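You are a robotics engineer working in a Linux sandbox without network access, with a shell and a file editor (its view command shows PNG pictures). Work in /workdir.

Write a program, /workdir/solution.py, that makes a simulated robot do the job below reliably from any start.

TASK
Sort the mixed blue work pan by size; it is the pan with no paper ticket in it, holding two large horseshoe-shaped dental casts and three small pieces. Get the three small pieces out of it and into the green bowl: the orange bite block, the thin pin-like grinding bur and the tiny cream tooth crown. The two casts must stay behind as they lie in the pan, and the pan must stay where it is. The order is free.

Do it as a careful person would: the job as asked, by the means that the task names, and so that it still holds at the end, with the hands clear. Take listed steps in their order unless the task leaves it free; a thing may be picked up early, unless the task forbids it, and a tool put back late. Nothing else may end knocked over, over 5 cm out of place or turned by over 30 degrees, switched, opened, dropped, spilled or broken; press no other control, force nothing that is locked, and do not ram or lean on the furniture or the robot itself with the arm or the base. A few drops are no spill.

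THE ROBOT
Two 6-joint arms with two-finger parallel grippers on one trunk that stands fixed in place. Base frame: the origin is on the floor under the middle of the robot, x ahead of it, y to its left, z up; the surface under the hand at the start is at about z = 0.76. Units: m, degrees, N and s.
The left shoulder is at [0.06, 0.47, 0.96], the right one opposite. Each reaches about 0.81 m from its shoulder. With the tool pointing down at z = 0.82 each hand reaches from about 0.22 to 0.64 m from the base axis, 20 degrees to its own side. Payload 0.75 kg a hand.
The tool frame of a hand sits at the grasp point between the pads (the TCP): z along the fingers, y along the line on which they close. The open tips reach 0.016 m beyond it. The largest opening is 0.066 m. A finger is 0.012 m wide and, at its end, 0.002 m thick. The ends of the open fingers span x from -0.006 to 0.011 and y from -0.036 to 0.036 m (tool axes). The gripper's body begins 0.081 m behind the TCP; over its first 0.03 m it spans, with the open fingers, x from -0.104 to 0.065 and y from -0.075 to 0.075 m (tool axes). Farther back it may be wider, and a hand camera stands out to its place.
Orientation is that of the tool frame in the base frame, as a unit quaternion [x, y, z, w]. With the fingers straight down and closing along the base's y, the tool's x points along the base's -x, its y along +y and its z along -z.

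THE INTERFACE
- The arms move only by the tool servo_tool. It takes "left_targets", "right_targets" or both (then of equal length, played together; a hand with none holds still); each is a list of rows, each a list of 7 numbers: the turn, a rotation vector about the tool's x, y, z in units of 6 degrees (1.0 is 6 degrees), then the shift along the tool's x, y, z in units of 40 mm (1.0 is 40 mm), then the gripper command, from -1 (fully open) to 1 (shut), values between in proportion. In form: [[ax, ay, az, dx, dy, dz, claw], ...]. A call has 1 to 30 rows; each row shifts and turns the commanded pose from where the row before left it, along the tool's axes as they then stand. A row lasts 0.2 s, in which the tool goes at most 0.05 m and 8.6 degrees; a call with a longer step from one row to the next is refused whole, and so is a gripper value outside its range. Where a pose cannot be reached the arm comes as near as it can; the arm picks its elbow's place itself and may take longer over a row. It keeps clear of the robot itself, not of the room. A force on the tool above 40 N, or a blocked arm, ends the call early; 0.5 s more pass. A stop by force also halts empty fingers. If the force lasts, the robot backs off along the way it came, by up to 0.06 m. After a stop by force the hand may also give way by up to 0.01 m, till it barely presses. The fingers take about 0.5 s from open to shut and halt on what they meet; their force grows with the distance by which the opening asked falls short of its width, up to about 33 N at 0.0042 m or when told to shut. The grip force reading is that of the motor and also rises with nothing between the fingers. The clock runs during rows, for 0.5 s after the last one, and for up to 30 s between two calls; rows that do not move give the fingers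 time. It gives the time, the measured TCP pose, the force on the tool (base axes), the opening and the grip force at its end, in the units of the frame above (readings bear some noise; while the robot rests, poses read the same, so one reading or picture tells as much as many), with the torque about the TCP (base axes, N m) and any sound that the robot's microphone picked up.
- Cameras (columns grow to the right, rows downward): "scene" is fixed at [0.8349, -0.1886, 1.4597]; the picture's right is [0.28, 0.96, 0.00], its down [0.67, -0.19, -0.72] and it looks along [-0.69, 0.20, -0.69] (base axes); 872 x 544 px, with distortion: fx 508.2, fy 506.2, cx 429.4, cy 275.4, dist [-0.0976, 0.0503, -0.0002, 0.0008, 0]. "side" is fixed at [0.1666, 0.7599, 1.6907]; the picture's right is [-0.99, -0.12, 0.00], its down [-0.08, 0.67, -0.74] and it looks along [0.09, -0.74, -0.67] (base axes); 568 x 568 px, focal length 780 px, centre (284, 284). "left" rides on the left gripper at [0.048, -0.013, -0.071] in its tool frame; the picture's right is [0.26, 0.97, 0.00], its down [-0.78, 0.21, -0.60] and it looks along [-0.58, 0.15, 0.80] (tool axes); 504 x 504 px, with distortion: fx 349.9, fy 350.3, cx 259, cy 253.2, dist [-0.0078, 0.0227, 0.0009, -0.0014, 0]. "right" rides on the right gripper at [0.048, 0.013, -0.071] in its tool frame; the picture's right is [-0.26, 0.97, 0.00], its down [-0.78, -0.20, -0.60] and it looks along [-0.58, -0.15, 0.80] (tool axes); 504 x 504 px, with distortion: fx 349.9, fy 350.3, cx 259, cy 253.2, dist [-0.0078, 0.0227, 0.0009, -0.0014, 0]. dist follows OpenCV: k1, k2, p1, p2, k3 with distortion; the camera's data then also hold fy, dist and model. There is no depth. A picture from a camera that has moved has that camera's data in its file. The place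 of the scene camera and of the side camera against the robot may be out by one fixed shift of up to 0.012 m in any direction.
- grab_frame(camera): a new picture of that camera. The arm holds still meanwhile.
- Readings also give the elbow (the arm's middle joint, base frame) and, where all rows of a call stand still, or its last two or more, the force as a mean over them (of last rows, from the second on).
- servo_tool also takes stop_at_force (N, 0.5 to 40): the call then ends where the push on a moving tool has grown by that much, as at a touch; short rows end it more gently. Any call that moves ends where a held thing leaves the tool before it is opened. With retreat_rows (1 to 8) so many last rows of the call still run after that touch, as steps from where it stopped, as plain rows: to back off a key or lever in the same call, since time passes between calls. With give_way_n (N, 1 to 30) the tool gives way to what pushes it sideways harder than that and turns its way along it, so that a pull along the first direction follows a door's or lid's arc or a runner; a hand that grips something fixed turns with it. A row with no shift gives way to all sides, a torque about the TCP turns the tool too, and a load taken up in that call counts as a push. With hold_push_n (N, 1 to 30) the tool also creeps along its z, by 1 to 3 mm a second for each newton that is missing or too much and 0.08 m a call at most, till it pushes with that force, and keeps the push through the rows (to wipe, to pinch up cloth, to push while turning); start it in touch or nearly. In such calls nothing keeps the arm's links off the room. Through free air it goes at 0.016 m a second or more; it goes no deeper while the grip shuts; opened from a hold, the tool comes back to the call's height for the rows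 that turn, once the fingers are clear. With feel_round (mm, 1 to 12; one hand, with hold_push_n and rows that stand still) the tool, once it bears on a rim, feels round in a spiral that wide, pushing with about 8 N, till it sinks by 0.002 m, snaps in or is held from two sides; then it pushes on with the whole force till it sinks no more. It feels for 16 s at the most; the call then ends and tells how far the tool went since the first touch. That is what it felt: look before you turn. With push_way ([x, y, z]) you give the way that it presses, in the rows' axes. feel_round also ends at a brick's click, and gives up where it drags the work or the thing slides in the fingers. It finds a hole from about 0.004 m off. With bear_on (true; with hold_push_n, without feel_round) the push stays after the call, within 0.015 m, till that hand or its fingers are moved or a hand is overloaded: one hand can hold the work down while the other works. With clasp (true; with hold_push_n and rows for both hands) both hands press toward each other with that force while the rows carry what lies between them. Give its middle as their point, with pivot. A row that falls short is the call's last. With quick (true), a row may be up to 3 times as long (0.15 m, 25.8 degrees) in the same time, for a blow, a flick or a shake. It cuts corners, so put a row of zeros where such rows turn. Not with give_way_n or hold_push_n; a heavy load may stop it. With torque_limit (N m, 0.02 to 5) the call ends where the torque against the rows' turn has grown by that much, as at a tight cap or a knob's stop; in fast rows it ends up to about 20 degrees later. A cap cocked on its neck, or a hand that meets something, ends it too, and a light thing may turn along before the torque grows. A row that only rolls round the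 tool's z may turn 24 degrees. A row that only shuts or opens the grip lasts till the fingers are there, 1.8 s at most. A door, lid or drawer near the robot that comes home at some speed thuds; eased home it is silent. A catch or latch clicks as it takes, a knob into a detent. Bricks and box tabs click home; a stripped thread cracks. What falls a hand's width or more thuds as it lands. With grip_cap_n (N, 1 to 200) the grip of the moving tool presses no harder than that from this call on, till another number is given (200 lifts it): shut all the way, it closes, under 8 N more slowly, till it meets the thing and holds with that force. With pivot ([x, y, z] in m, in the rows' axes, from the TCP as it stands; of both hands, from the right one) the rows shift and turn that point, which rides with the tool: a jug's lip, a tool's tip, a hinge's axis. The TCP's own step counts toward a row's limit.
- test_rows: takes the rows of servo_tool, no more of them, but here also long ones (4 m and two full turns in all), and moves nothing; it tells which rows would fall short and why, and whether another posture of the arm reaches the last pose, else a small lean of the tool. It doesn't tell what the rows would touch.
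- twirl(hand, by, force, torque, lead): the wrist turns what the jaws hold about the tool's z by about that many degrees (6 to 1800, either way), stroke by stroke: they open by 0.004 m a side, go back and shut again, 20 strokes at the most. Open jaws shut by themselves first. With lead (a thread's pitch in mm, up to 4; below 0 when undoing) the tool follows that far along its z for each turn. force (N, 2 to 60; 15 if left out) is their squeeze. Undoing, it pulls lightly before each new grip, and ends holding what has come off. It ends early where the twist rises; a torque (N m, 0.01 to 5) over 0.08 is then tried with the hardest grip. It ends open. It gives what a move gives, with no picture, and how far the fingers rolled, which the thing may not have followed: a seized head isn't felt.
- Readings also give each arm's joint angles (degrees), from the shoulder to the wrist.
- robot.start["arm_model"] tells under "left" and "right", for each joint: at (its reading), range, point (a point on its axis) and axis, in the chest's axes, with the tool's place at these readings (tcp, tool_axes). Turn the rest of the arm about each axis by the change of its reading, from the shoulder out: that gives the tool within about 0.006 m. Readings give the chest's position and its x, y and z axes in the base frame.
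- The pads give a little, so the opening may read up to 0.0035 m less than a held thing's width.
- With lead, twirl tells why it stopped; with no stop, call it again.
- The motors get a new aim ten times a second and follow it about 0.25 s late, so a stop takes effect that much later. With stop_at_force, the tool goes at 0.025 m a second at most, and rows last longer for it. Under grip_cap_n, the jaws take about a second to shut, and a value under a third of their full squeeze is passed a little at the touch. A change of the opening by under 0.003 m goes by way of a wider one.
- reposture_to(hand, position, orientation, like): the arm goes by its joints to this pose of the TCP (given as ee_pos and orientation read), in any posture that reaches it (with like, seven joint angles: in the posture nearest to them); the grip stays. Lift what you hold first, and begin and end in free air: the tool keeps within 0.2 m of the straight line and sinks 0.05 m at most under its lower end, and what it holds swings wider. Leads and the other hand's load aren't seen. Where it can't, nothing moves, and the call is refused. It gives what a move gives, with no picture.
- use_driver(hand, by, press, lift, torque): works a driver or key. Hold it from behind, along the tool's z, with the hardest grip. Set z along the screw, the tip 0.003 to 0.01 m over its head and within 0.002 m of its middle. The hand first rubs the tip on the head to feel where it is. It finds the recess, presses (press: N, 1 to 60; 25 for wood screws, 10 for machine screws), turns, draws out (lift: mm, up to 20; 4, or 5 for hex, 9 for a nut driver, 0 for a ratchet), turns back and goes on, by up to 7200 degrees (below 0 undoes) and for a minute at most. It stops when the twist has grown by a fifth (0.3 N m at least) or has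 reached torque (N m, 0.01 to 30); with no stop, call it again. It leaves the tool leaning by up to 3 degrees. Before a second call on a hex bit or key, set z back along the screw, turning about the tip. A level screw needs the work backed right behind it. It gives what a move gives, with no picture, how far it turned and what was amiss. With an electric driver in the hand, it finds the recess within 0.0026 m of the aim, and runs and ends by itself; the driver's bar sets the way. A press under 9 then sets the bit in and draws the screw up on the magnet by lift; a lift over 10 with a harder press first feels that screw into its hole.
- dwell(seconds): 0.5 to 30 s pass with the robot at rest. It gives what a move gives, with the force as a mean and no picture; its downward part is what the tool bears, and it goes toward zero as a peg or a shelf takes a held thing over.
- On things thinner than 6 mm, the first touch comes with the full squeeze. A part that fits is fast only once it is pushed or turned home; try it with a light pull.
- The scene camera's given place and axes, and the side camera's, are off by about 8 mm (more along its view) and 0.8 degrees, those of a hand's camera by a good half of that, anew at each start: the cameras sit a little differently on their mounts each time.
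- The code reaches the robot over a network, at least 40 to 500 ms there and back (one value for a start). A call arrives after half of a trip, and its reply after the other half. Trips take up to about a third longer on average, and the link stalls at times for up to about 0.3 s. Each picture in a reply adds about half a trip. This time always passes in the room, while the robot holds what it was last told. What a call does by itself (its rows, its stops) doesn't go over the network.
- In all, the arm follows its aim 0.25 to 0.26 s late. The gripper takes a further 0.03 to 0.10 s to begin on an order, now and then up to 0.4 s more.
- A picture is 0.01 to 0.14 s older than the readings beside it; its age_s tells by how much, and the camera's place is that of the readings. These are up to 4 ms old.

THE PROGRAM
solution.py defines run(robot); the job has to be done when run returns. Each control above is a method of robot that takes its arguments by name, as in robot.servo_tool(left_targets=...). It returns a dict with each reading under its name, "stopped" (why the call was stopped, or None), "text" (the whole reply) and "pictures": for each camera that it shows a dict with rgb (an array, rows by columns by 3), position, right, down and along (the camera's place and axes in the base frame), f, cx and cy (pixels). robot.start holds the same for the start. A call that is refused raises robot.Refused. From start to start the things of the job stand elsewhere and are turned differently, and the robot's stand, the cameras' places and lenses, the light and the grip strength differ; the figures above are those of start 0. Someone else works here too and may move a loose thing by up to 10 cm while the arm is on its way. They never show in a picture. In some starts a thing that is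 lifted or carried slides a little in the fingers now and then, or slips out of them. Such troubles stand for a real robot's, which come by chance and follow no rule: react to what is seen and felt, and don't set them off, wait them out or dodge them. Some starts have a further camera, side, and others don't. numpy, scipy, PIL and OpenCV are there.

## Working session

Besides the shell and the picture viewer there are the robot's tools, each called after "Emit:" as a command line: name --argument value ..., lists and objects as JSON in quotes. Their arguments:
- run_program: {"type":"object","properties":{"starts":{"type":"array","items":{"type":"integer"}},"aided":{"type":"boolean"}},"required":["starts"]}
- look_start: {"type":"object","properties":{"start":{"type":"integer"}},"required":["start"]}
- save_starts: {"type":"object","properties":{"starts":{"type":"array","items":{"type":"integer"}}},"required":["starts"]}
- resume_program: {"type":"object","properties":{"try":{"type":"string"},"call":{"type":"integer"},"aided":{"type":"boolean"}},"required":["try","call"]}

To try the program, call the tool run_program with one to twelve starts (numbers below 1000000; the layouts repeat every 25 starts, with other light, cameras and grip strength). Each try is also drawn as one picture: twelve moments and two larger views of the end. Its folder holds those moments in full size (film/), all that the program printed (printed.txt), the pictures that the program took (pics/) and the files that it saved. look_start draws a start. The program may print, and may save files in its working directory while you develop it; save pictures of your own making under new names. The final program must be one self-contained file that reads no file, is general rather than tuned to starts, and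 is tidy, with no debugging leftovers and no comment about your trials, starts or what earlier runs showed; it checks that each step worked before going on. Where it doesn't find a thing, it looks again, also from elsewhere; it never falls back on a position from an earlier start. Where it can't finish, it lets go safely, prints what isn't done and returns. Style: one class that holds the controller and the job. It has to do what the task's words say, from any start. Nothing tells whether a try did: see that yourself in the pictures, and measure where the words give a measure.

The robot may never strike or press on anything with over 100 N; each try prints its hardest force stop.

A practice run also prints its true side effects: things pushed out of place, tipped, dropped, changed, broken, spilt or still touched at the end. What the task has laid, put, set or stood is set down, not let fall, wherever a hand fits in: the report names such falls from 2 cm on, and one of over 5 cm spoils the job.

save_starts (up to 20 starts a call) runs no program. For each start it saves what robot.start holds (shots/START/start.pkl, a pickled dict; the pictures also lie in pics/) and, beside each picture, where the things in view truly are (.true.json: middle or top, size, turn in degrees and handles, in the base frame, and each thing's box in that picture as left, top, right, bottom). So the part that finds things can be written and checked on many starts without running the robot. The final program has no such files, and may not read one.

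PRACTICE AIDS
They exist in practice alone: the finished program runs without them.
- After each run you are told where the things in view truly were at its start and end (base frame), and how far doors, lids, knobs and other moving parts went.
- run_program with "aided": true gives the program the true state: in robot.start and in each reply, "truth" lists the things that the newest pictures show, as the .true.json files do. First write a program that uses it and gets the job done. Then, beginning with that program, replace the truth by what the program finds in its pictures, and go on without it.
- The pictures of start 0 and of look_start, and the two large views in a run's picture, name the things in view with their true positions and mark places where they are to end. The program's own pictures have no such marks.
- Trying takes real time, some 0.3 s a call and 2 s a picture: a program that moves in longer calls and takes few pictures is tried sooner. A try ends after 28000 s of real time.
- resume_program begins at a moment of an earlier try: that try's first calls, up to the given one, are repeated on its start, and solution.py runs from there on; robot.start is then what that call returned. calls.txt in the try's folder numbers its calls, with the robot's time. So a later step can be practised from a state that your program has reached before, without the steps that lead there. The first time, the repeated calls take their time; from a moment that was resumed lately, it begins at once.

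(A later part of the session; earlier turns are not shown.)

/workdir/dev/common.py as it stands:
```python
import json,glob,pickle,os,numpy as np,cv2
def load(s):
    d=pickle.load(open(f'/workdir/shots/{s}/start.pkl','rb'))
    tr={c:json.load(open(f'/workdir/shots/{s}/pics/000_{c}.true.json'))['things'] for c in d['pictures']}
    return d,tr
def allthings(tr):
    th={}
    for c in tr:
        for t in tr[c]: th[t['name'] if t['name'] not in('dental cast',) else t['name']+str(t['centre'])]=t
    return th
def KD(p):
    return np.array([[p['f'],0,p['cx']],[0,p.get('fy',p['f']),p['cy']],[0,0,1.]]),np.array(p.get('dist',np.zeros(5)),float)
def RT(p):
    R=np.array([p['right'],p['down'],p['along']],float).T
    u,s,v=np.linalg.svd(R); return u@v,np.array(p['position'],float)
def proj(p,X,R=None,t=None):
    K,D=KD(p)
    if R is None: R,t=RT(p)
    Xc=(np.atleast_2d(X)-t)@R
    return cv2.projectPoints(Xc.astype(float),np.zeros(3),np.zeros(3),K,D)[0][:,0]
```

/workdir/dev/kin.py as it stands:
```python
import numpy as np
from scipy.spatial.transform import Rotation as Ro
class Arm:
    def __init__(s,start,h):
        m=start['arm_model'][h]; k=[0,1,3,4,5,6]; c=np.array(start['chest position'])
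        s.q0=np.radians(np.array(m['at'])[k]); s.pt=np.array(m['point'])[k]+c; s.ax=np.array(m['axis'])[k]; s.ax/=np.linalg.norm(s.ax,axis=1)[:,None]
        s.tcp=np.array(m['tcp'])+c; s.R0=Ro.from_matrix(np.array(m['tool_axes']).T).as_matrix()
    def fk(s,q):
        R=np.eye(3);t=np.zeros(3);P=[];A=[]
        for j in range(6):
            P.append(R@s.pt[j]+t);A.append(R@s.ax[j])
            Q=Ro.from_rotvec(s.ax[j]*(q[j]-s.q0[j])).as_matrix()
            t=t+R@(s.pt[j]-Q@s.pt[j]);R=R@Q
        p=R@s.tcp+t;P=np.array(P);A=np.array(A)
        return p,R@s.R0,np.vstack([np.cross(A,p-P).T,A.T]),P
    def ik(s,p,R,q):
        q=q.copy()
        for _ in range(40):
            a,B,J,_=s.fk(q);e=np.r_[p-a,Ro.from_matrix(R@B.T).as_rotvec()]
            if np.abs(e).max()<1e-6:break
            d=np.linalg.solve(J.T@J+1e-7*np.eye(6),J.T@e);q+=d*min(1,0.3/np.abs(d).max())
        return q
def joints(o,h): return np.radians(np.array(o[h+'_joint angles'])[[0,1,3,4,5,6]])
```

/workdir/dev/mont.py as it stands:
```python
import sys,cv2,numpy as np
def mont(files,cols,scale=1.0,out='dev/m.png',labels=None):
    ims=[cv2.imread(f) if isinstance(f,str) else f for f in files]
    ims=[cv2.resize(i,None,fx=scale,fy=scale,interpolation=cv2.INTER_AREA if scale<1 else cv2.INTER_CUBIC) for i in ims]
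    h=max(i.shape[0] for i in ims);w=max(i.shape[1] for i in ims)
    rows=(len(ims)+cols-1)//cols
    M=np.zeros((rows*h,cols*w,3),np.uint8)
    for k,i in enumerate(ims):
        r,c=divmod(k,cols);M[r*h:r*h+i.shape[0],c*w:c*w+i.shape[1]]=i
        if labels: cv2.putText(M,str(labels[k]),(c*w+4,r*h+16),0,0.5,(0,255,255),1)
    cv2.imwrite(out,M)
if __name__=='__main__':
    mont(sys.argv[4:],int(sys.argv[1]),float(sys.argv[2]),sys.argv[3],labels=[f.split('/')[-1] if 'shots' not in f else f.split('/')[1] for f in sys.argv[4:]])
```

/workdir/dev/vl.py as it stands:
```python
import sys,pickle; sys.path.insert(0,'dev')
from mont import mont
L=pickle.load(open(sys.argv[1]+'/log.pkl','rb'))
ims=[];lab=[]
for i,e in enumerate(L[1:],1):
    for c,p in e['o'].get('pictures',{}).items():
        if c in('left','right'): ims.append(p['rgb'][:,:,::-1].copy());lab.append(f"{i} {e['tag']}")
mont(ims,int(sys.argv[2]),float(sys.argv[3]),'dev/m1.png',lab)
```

```bash
cd /workdir; cat dev/a5.py dev/a6.py dev/a7.py dev/a9.py | head -220
```

```text
import sys,pickle; sys.path.insert(0,'dev')
from common import *
from mont import mont
from scipy.spatial.transform import Rotation as Ro
from scipy.optimize import least_squares
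np.set_printoptions(precision=1,suppress=True,linewidth=200)
def blobs(rgb):
    f=cv2.GaussianBlur(rgb.astype(np.float32),(0,0),0.8);R,G,B=f[...,0],f[...,1],f[...,2]
    r=(R+G+6)/2/(B+3)
    bg=cv2.morphologyEx(r,cv2.MORPH_OPEN,cv2.getStructuringElement(cv2.MORPH_ELLIPSE,(51,51)))
    m=((r>0.62)&(B<215)&(R+G>70)&(R>0.3*B)|(R>B+25)).astype(np.uint8)
    m=((r>0.72)&(B<170)&(R+G>70)|(R>B+15)|(G>B)).astype(np.uint8)
    m=cv2.morphologyEx(m,cv2.MORPH_CLOSE,np.ones((3,3),np.uint8))
    n,lab,st,c=cv2.connectedComponentsWithStats(m)
    return m,lab,st,c
for run in sys.argv[1:]:
    L=pickle.load(open(run+'/log.pkl','rb')); T={t['name']:t for t in L[0]['o']['truth']}
    obs=[];ims=[]
    for i,e in enumerate(L[1:],1):
        for c,p in e['o'].get('pictures',{}).items():
            if c not in('left','right') or 'bowl' in e['tag'] or e['tag']=='down':continue
            m,lab,st,cen=blobs(p['rgb']); im=p['rgb'][:,:,::-1].copy(); R,t=RT(p)
            for n,area in(('porcelain crown',95e-6),('bite block',1300e-6),('grinding bur',14e-6)):
                X=np.array(T[n]['centre'],float)
                if n=='grinding bur':
                    a=np.radians(T[n]['yaw']+90);X=X-0.0100*np.array([np.cos(a),np.sin(a),0])+[0,0,0.0007]
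                    f=cv2.GaussianBlur(p['rgb'].astype(np.float32),(0,0),0.8); mm=((f[...,1]>f[...,0]+15)&(f[...,1]>f[...,2]-12)).astype(np.uint8)
                    _,lab2,st2,cen2=cv2.connectedComponentsWithStats(mm)
                else: st2,cen2=st,cen
                u=proj(p,X)[0];A=area*(350/np.linalg.norm(X-t))**2
                ok=[k for k in range(1,len(st2)) if 0.55*A<st2[k,4]<2.2*A and np.linalg.norm(cen2[k]-u)<45 and st2[k,0]>1 and st2[k,1]>1]
                cv2.circle(im,tuple(int(v) for v in u),3,(0,0,255),1)
                if ok:
                    k=min(ok,key=lambda k:np.linalg.norm(cen2[k]-u));obs.append((i,e['tag'],n,p,X,cen2[k]));cv2.circle(im,tuple(int(v) for v in cen2[k]),3,(0,255,0),1)
            ims.append(im)
    def pose(p,x):
        R,t=RT(p);return R@Ro.from_rotvec(x[:3]).as_matrix(),t+R@x[3:]
    sel=[o for o in obs if not o[1].endswith('r')]
    res=lambda x,O:np.array([proj(p,X,*pose(p,x))[0]-u for _,_,_,p,X,u in O])
    x=least_squares(lambda x:res(x,sel).ravel(),np.zeros(6),loss='cauchy',f_scale=1.5,x_scale=0.01).x
    R,t=RT(sel[3][3]); print(run,'rot (base)',np.degrees(R@x[:3]),'cam shift mm',R@x[3:]*1e3)
    r=res(x,obs)
    for i in sorted(set(o[0] for o in obs)):
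        print('  ',L[i]['tag'].ljust(8),*[f"{o[2][:3]} {r[k]}" for k,o in enumerate(obs) if o[0]==i])
    mont(ims,5,0.6,'dev/m1.png')
import sys,pickle; sys.path.insert(0,'dev')
from common import load,allthings,RT
from geo import *
from mont import mont
from scipy.optimize import least_squares
# hand-picked corners in the crops -> triangulate pan geometry
def cropinfo(s,c,sc,m=12):
    d,tr=load(s); b=[t for t in tr[c] if t['name']=='blue work pan'][0]['box']; im=d['pictures'][c]['rgb']
    y0,x0=max(0,b[1]-m),max(0,b[0]-m); im=im[y0:b[3]+m,x0:b[2]+m]; return d['pictures'][c],allthings(tr),np.array([x0,y0]),sc/max(im.shape[:2])
names=['wl','yb','ys','hf','yf','wf','wb','wi','yi','H']
g0=np.array([.0775,.165,-.10,.04,-.165,.0775,.072,.07,.162,.075])
def pts(g):
    wl,yb,ys,hf,yf,wf,wb,wi,yi,H=g
    return dict(rimN=(-wl,yb,H),rimF=(wl,yb,H),slN=(-wl,ys,H),slF=(wl,ys,H),lipN=(-wf,yf,hf),lipF=(wf,yf,hf),baseF=(wb,yb,0),baseN=(-wb,yb,0),floorN=(-wi,yi,.003),
     crown=(0,.1,.009),bur=(-.013,.055,.0045),block=(0.001,0,.011))
obs=[((7,'scene',700),(0,0),dict(rimN=(663,80),rimF=(671,317),slN=(229,30),slF=(168,250),lipN=(120,61),lipF=(30,274),baseF=(645,395),floorN=(637,165),crown=(532,248),bur=(455,224))),
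((8,'scene',560),(700,0),dict(rimN=(1065,411),rimF=(732,349),slN=(1203,74),slF=(935,41),lipN=(1231,62),lipF=(986,31),baseF=(765,451),baseN=(1066,516),crown=(958,376),bur=(1012,326))),
((16,'scene',560),(0,546),dict(rimN=(358,569),rimF=(536,675),slN=(105,763),slF=(293,912),lipN=(25,866),lipF=(208,1035),baseF=(518,745),floorN=(357,641),crown=(381,726),bur=(327,755)))]
D=[]
for a,o,P in obs:
    p,th,xy,k=cropinfo(*a); D.append((p,th['blue work pan'],{n:(np.array(u)-o+.5)/k-.5+xy for n,u in P.items()}))
def f(x):
    M=pts(x[:10]); r=[(x[:10]-g0)/.02,[(x[9]-.075)/.001]]
    for i,(p,pan,U) in enumerate(D):
        e=x[10+6*i:16+6*i];R,t=RT(p);X=np.array([M[n] for n in U])@rot([0,0,np.radians(pan['yaw'])]).T+[*pan['centre'][:2],.76]
        r+=[(project(p,rot(e[:3])@R,t+e[3:],X)-np.array(list(U.values()))).ravel()/.6,e[:3]/.01,e[3:]/.008]
    return np.concatenate(r)
o=least_squares(f,np.r_[g0,np.zeros(18)]);print(dict(zip(names,np.round(o.x[:10],4).tolist())),np.round(np.abs(o.fun).max(),1))
import sys,pickle; sys.path.insert(0,'dev')
from common import load,allthings,RT
from geo import *
from mont import mont
from scipy.optimize import least_squares
def fit(p,F,pan,sr,st,rads,g=PAN,e=None):
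    R,t=RT(p);e=np.zeros(6) if e is None else e;Rp=rot([0,0,pan[2]]);tp=np.array([pan[0],pan[1],.76])
    for rad in rads:
        X,T,U,n,eid=pan_matches(p,F,rot(e[:3])@R,t+e[3:],pan,rad,g,inner=rad<7)
        W=X@Rp.T+tp;res=lambda e:((project(p,rot(e[:3])@R,t+e[3:],W)-U)*n).sum(1)
        for _ in range(5):
            r=res(e);J=np.array([(res(e+1e-5*d)-r)/1e-5 for d in np.eye(6)]).T;sg=max(.7,rad/4);w=1/(1+(r/sg)**2)/sg**2/3
            P=np.diag(1/np.r_[[sr]*3,[st]*3]**2);e=e-np.linalg.solve(J.T@(J*w[:,None])+P,J.T@(w*r)+P@e)
    return e,(X,T,U,n,eid),res(e)
if __name__=='__main__':
    g=dict(PAN);keys=list(g)
    for it in range(3):
        ims=[];Hs=np.zeros((len(keys),)*2);bs=np.zeros(len(keys));RR={}
        for s in range(40):
            d,tr=load(s);th=allthings(tr)['blue work pan'];pan=[*th['centre'][:2],np.radians(th['yaw'])]
            for c in('scene','side'):
                p=d['pictures'][c];F=feats(p['rgb']);e,(X,T,U,n,eid),r=fit(p,F,pan,.01,.007,(20,12,6,4),g)
                if len(X)<50:continue
                R,t=RT(p);Rp=rot([0,0,pan[2]]);tp=np.array([pan[0],pan[1],.76]);E0=pan_edges(g)
                A=np.array([E0[i][0] for i in eid]);B=np.array([E0[i][1] for i in eid]);lam=np.linalg.norm(X-A,axis=1)/np.linalg.norm(B-A,axis=1)
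                def res(v):
                    E=pan_edges(dict(zip(keys,v[6:])));A=np.array([E[i][0] for i in eid]);B=np.array([E[i][1] for i in eid])
                    return ((project(p,rot(v[:3])@R,t+v[3:6],(A+lam[:,None]*(B-A))@Rp.T+tp)-U)*n).sum(1)
                v=np.r_[e,[g[k] for k in keys]];J=np.array([(res(v+1e-5*q)-r)/1e-5 for q in np.eye(len(v))]).T;w=1/(1+(r/.7)**2)/.5/3
                H=J.T@(J*w[:,None]);b=J.T@(w*r);P=1/np.r_[[.01]*3,[.007]*3]**2;H[:6,:6]+=np.diag(P);b[:6]+=P*e
                K=H[6:,:6]@np.linalg.inv(H[:6,:6]);Hs+=H[6:,6:]-K@H[:6,6:];bs+=b[6:]-K@b[:6]
                for i,x in zip(eid,r):RR.setdefault(E0[i][2],[]).append(x)
                if s in(0,2,4,7,8,16) :
                    im=cv2.resize(p['rgb'][:,:,::-1],None,fx=2,fy=2);m=U.mean(0)*2
                    for u,x in zip(U,r):cv2.circle(im,tuple(int(a) for a in u*2+1),1,(0,255,0) if abs(x)<1 else (0,0,255),-1)
                    ims.append(cv2.warpAffine(im,np.float32([[1,0,290-m[0]],[0,1,200-m[1]]]),(580,400)))
        P=np.eye(len(keys))/.003**2;P[-1,-1]=1/.0003**2;dv=-np.linalg.solve(Hs+P,bs+P@np.array([g[k]-PAN[k] for k in keys]))
        g={k:round(float(g[k]+x),4) for k,x in zip(keys,dv)};print(g)
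    print({k:(len(v),round(float(np.median(v)),2),round(float(np.mean(np.abs(v)<1)),2)) for k,v in RR.items()})
    mont(ims[:9],3,1,'dev/m1.png')
import sys,pickle,glob; sys.path.insert(0,'dev')
from common import load,RT
from geo import *
from mont import mont
from a8 import handpics
np.set_printoptions(precision=2,suppress=True,linewidth=200)
groups={}
for run in sys.argv[1:]:
    for i,tag,h,p,o in handpics(run):
        if o[h+'_grip_width']>.012: groups.setdefault((run,h),[]).append((p,feats(p['rgb']),o[h+'_grip_width']))
groups={k:v[:14] for k,v in groups.items() if len(v)>3}
for s in range(40):
    d,_=load(s)
    for h in('left','right'): groups[(s,h)]=[(d['pictures'][h],feats(d['pictures'][h]['rgb']),d[h+'_grip_width'])]
def shape(v):
    G=FING.copy();G[0,:2]+=v[0:2];G[1,[0,1]]+=v[2:4];G[2,0]+=v[2];G[3,0]+=v[4];G[2:4,1]+=v[5];G[4,:2]+=v[6:8];G[1:4,2]+=v[8];return G
v=np.zeros(9);E={k:np.zeros(6) for k in groups};P=1/np.r_[[.0046]*3,[.0026]*3]**2
for rad in(30,30,20,14,10,6,4,4,4):
    Hs=np.zeros((9,9));bs=np.zeros(9);allr=[]
    for k,pics in groups.items():
        R0,t0=MOUNT[k[1]];e=E[k]
        Ms=[finger_matches(p,F,rot(e[:3])@R0,t0+e[3:],w,rad,shape(v)) for p,F,w in pics]
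        def res(x): return np.concatenate([((project(p,rot(x[:3])@R0,t0+x[3:6],finger_pts(w,shape(x[6:]))[0])-U)*n).sum(1)[g] for (p,F,w),(g,U,n) in zip(pics,Ms)])
        for _ in range(3):
            x=np.r_[e,v];r=res(x);J=np.array([(res(x+1e-5*q)-r)/1e-5 for q in np.eye(15)]).T;sg=max(.7,rad/4);W=1/(1+(r/sg)**2)/sg**2/3
            H=J.T@(J*W[:,None]);b=J.T@(W*r);H[:6,:6]+=np.diag(P);b[:6]+=P*e;e=e-np.linalg.solve(H[:6,:6],b[:6])
        E[k]=e
        if len(r)>25: K=H[6:,:6]@np.linalg.inv(H[:6,:6]);Hs+=H[6:,6:]-K@H[:6,6:];bs+=b[6:]-K@b[:6];allr+=list(r)
    Pv=np.eye(9)/.004**2;v=v-np.linalg.solve(Hs+Pv,bs+Pv@v);print(rad,len(allr),np.median(np.abs(allr)).round(2),v*1e3)
print((shape(v)*1e3));A=np.array(list(E.values()));print('sd',np.degrees(A[:,:3].std(0)),A[:,3:].std(0)*1e3)
for h in('left','right'): print(h,np.mean([e for k,e in E.items() if k[1]==h],0)*1e3)
for k in list(groups)[:len(sys.argv)-1]: print(k,np.degrees(E[k][:3]),E[k][3:]*1e3)
```

```bash
cd /workdir; python dev/vl.py runs/004_start26 6 0.55; python - <<'E'
import json
t=json.load(open('shots/1/pics/000_scene.true.json'))['things']
for x in t: print({k:x[k] for k in x if k in('name','centre','size','yaw')})
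import pickle
d=pickle.load(open('shots/1/start.pkl','rb'))
print(d['arm_model']['left']); print(d['pictures']['left'].keys())
E
```

```text
{'name': 'bite block', 'centre': [0.406, 0.04, 0.769], 'size': [0.05, 0.026, 0.012], 'yaw': -90.0}
{'name': 'green mixing bowl', 'centre': [0.262, 0.08, 0.803], 'size': [0.128, 0.125, 0.085], 'yaw': -90.0}
{'name': 'grinding bur', 'centre': [0.392, 0.095, 0.764], 'size': [0.004, 0.003, 0.027], 'yaw': -90.0}
{'name': 'porcelain crown', 'centre': [0.405, 0.14, 0.768], 'size': [0.01, 0.01, 0.01], 'yaw': -90.0}
{'name': 'dental cast', 'centre': [0.375, -0.079, 0.777], 'size': [0.071, 0.063, 0.028], 'yaw': 61.0}
{'name': 'dental cast', 'centre': [0.439, -0.025, 0.777], 'size': [0.071, 0.063, 0.028], 'yaw': -79.0}
{'name': 'lamp head', 'centre': [0.423, 0.24, 1.257]}
{'name': 'blue work pan', 'centre': [0.405, 0.04, 0.797], 'size': [0.155, 0.33, 0.075], 'yaw': 0.0}
{'name': 'lamp button', 'centre': [0.407, 0.2, 1.302]}
{'name': 'blue spatula', 'centre': [0.558, -0.055, 0.771], 'size': [0.145, 0.012, 0.004], 'yaw': 26.0}
{'name': 'paper tissue', 'centre': [0.545, -0.042, 0.768]}
{'name': 'locking tweezers leaf', 'centre': [0.468, -0.255, 0.768]}
{'name': 'stirring stick', 'centre': [0.59, -0.187, 0.82], 'size': [0.166, 0.005, 0.005], 'yaw': -1.0}
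{'name': 'stirring stick', 'centre': [0.59, -0.199, 0.819], 'size': [0.166, 0.005, 0.005], 'yaw': 2.0}
{'name': 'locking tweezers', 'centre': [0.464, -0.252, 0.761], 'size': [0.155, 0.017, 0.001], 'yaw': 89.0}
{'name': 'paper tissue', 'centre': [0.57, -0.057, 0.769]}
{'at': [59.58, -0.83, 0.0, 92.3, 0.1, 89.06, 59.48], 'range': [[-175.0, 175.0], [-104.0, 70.0], [0.0, 0.0], [2.0, 178.0], [-175.0, 175.0], [-105.0, 126.0], [-175.0, 175.0]], 'point': [[0.06, 0.47, -0.048], [0.06, 0.47, 0.0], [0.06, 0.47, 0.0], [0.0879, 0.4224, 0.3008], [0.1892, 0.25, 0.2957], [0.2398, 0.1638, 0.2932], [0.2392, 0.1645, 0.1884]], 'axis': [[0.0, 0.0, -1.0], [0.8623, 0.5064, 0.0], [0.0, 0.0, 0.0], [0.8623, 0.5064, 0.0], [-0.5062, 0.862, 0.0256], [0.8623, 0.5064, -0.0017], [0.0061, -0.007, 1.0]], 'slides': [False, False, False, False, False, False, False], 'tcp': [0.2387, 0.1652, 0.0934], 'tool_axes': [[-1.0, 0.0008, 0.0053], [0.0009, 1.0, 0.007], [-0.0053, 0.007, -1.0]]}
dict_keys(['position', 'right', 'down', 'along', 'f', 'cx', 'cy', 'fy', 'dist', 'model', 'age_s', 'rgb'])
```

View /workdir/dev/m1.png

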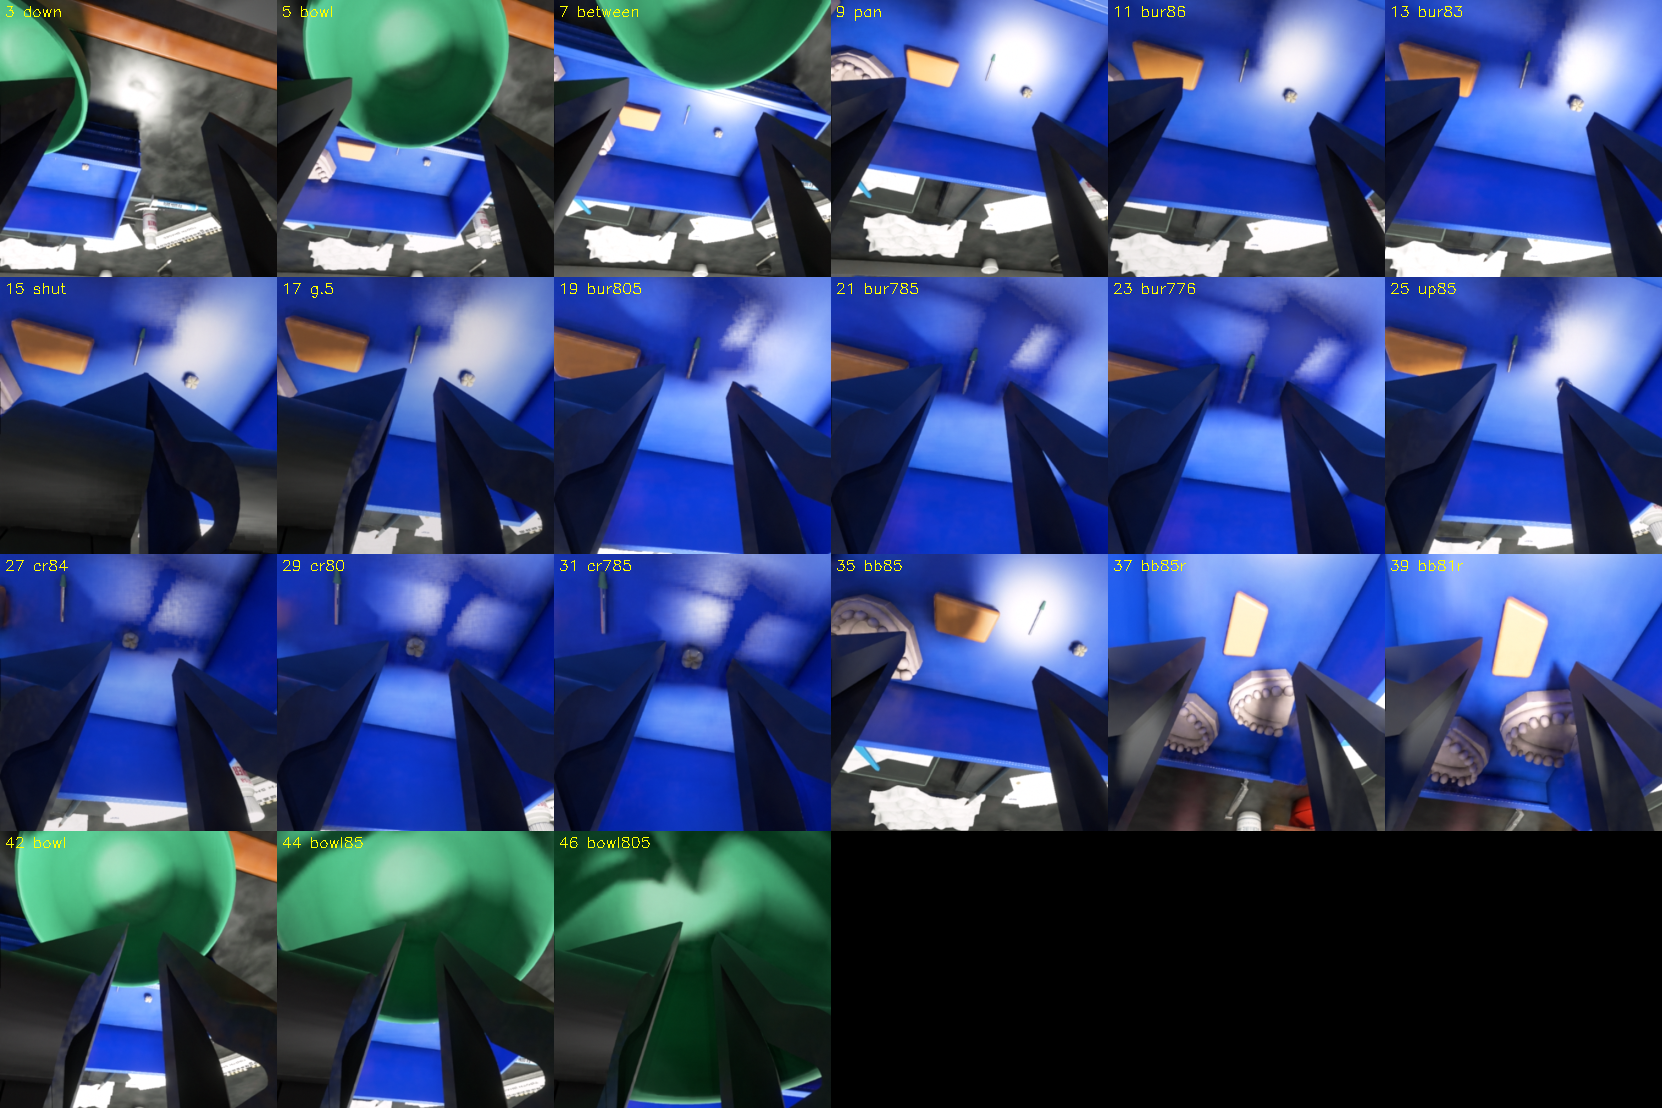

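```bash
cd /workdir; cat > dev/b1.py <<'E'
import sys,pickle; sys.path.insert(0,'dev')
from kin import *
np.set_printoptions(precision=1,suppress=True,linewidth=200,floatmode='fixed',sign=' ')
for run,h in(('runs/004_start5','left'),('runs/004_start2','right')):
    L=pickle.load(open(run+'/log.pkl','rb'));arm=Arm(L[0]['o'],h);print(run)
    for e in L[1:]:
        o=e['o']
        if 'time_s' not in o or e['hand']!=h:continue
        q=joints(o,h);p,R,J,P=arm.fk(q);Rr=Ro.from_quat(o[h+'_orientation']).as_matrix()
        qc=arm.ik(e['cmd'][h][0]+p-o[h+'_ee_pos'],e['cmd'][h][1]@Rr.T@R,q)
        print(f"{e['tag']:8s}",'fkerr',(p-o[h+'_ee_pos'])*1e3,'reach %.3f'%np.linalg.norm(P[4]-P[1]),'F',np.array(o[h+'_ft_force']),'lag',np.round(np.degrees(qc-q),2).tolist())
print(L[2]['o']['text'])
E
python dev/b1.py
```

```text
runs/004_start5
down     fkerr [-0.1 -0.1 -0.4] reach 0.431 F [ 1.3 -2.4  6.2] lag [0.3, 1.07, 0.36, -0.11, -0.31, 0.35]
bowl     fkerr [ 0.2 -0.1  0.3] reach 0.525 F [-11.8  20.1  -1.6] lag [-0.11, 0.55, -0.38, -0.07, 0.19, 0.02]
between  fkerr [ 0.4 -0.2  0.1] reach 0.556 F [-16.5  23.6  -2.8] lag [-0.05, 0.77, -0.85, -0.11, 0.43, 0.08]
pan      fkerr [-0.1 -0.4  0.3] reach 0.601 F [-22.8  26.9  -4.1] lag [-0.08, -0.24, 1.04, -0.15, -0.62, -0.1]
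bur86    fkerr [ 0.0 -0.3 -0.1] reach 0.582 F [ 26.3 -29.3  -1.8] lag [-0.03, -2.4, 0.81, -0.19, -0.43, 0.11]
bur83    fkerr [-0.2 -0.3 -0.3] reach 0.578 F [ 12.6 -14.2   2.0] lag [-0.02, -0.78, 1.04, -0.18, -0.57, 0.13]
shut     fkerr [-0.2 -0.3 -0.6] reach 0.577 F [ 6.8 -8.0  1.4] lag [-0.05, -0.85, 1.11, -0.1, -0.66, 0.09]
g.5      fkerr [-0.2 -0.4 -0.4] reach 0.577 F [ 6.9 -7.6  2.5] lag [-0.04, -0.84, 1.05, -0.1, -0.61, 0.09]
bur805   fkerr [-0.2 -0.3  0.3] reach 0.575 F [ 5.4 -4.5  5.4] lag [-0.03, 0.12, 1.27, -0.14, -0.9, 0.12]
bur785   fkerr [-0.3 -0.2 -0.4] reach 0.574 F [-2.3  2.0  4.6] lag [-0.05, 0.01, 1.23, -0.06, -0.83, 0.08]
bur776   fkerr [ 0.1 -0.4  0.2] reach 0.573 F [ 5.0 -5.3  4.8] lag [-0.04, 0.34, 0.96, -0.13, -0.64, 0.11]
up85     fkerr [-0.3 -0.2  0.2] reach 0.580 F [-3.5  3.4 -8.9] lag [0.0, -2.75, 0.79, -0.14, -0.63, 0.14]
cr84     fkerr [-0.2  0.0 -0.6] reach 0.557 F [ 23.2 -22.6  -4.2] lag [-0.18, -2.67, 1.26, -0.13, -0.54, -0.03]
cr80     fkerr [-0.1 -0.6 -0.2] reach 0.552 F [ 5.1 -5.6  5.6] lag [-0.19, 0.36, 0.8, -0.1, -0.43, -0.04]
cr785    fkerr [-0.6 -0.6 -0.1] reach 0.551 F [ 4.7 -4.4  5.2] lag [-0.18, 0.16, 1.1, -0.01, -0.61, -0.06]
up86     fkerr [ 0.6  0.2  0.4] reach 0.556 F [-1.5  0.7 -9.5] lag [-0.15, -2.37, -0.43, -0.12, 0.37, -0.12]
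b86      fkerr [ 0.4 -0.1 -0.3] reach 0.578 F [-21.7  26.0  -2.4] lag [0.24, 0.83, -1.31, -0.4, 0.59, 0.29]
up       fkerr [-0.3 -0.3 -0.2] reach 0.606 F [-0.9  1.5  3.6] lag [0.21, -2.04, 5.54, -0.41, -2.33, 0.12]
bowl     fkerr [-0.1 -0.3  0.2] reach 0.530 F [ 14.0 -22.8  -1.4] lag [0.36, -2.15, 0.88, -0.27, -0.34, 0.31]
bowl85   fkerr [ 0.6 -0.1  0.5] reach 0.517 F [ 3.3 -3.6  6.5] lag [0.23, 0.66, 0.64, -0.11, -0.43, 0.15]
bowl805  fkerr [-0.2 -0.0  0.3] reach 0.511 F [ 2.4 -2.9  5.6] lag [0.2, 0.61, 0.59, -0.12, -0.34, 0.14]
out      fkerr [ 0.4 -0.1  0.4] reach 0.528 F [-1.0  1.8 -9.9] lag [0.16, -1.88, -0.28, -0.18, -0.06, 0.09]
runs/004_start2
down     fkerr [ 0.3 -0.3  0.1] reach 0.314 F [ 1.1 -0.3  6.8] lag [0.02, 0.66, 0.52, 0.08, -0.61, 0.16]
bowl     fkerr [-0.2 -0.0 -0.1] reach 0.395 F [ -9.1 -11.2   0.0] lag [0.03, 0.21, -0.23, 0.54, 0.07, -0.26]
between  fkerr [ 0.0  0.1 -0.1] reach 0.398 F [-12.2  -7.6  -2.0] lag [-0.27, 0.19, -0.11, 0.52, 0.05, -0.55]
pan      fkerr [ 0.0 -0.0  0.5] reach 0.399 F [-4.7 -0.5  4.0] lag [-0.26, 0.45, 0.23, 0.49, -0.48, -0.54]
bur86    fkerr [-0.3  0.0 -0.3] reach 0.413 F [-11.3  -5.5   2.1] lag [-0.16, 0.54, -0.39, 0.45, -0.44, -0.44]
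bur83    fkerr [ 0.5  0.1  0.3] reach 0.410 F [ 1.8  2.4  6.5] lag [0.03, 0.6, 0.45, 0.28, -0.42, -0.17]
shut     fkerr [ 0.1 -0.1 -0.1] reach 0.409 F [-8.8 -2.8  2.2] lag [0.1, 0.35, 0.16, 0.15, -0.11, 0.08]
g.5      fkerr [ 0.0 -0.1 -0.0] reach 0.409 F [ 0.3 -0.9  3.5] lag [0.07, 0.28, 0.25, 0.45, -0.24, -0.13]
bur805   fkerr [-0.5  0.0 -0.3] reach 0.407 F [ 1.9  1.7  7.3] lag [0.05, 0.4, 0.5, 0.28, -0.44, -0.06]
bur785   fkerr [-0.1 -0.8 -0.0] reach 0.404 F [ 2.5  1.4  5.7] lag [0.02, 0.48, 0.51, 0.29, -0.53, -0.11]
bur776   fkerr [ 0.4 -0.2  0.0] reach 0.404 F [ 0.9  1.2  5.6] lag [0.01, 0.4, 0.43, 0.41, -0.45, -0.21]
up85     fkerr [-0.2 -0.1 -0.2] reach 0.412 F [-0.2 -0.1 -9.9] lag [0.16, -1.86, -0.03, 0.17, -0.08, 0.03]
cr84     fkerr [ 0.1 -0.3  0.2] reach 0.455 F [-13.2  -7.0   0.3] lag [0.2, 0.38, -0.22, 0.29, -0.1, 0.02]
cr80     fkerr [ 0.2  0.1 -0.2] reach 0.453 F [ 3.1  1.2  6.3] lag [0.15, 0.4, 0.51, 0.26, -0.45, -0.03]
cr785    fkerr [-0.3 -0.1 -0.0] reach 0.452 F [ 1.3  0.4  5.7] lag [0.17, 0.22, 0.82, 0.13, -0.81, 0.06]
up86     fkerr [-0.1 -0.0 -0.2] reach 0.459 F [  0.3  -1.8 -10.4] lag [0.2, -1.92, -0.43, 0.14, 0.22, 0.2]
b86      fkerr [ 0.5 -0.1  0.1] reach 0.416 F [14.5  7.4 -4.4] lag [0.05, -1.66, 0.22, 0.22, -0.04, -0.1]
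bb85     fkerr [ 0.1 -0.0 -0.2] reach 0.367 F [14.1  6.9 -5.0] lag [-0.1, -1.36, 0.25, 0.08, -0.11, -0.18]
bb85r    fkerr [ 0.2  0.3  0.3] reach 0.366 F [ 4.4  1.5 -7.8] lag [-0.06, -1.31, 0.15, 0.28, 0.13, 0.04]
bb81r    fkerr [ 0.3  0.3 -0.0] reach 0.361 F [ 2.3  1.0  6.1] lag [-0.08, 0.63, 0.49, 0.34, -0.55, -0.04]
bb91     fkerr [-0.2 -0.1 -0.5] reach 0.384 F [  1.4  -0.2 -10.3] lag [0.06, -1.51, -0.17, 0.24, 0.07, 0.02]
bowl     fkerr [-0.0  0.2  0.2] reach 0.396 F [ -8.7 -10.3  -1.7] lag [0.39, 0.42, -0.42, 0.44, 0.27, -0.36]
bowl85   fkerr [-0.0  0.1 -0.3] reach 0.383 F [ 1.4  0.8  6.8] lag [0.29, 0.5, 0.43, 0.39, -0.44, -0.33]
bowl805  fkerr [ 0.3  0.5  0.4] reach 0.375 F [ 1.4  0.6  7.0] lag [0.24, 0.51, 0.4, 0.44, -0.43, -0.36]
out      fkerr [ 0.5  0.0 -0.0] reach 0.398 F [ 0.9  0.4 -9.5] lag [0.25, -1.56, -0.4, 0.36, 0.12, -0.36]
taken
```

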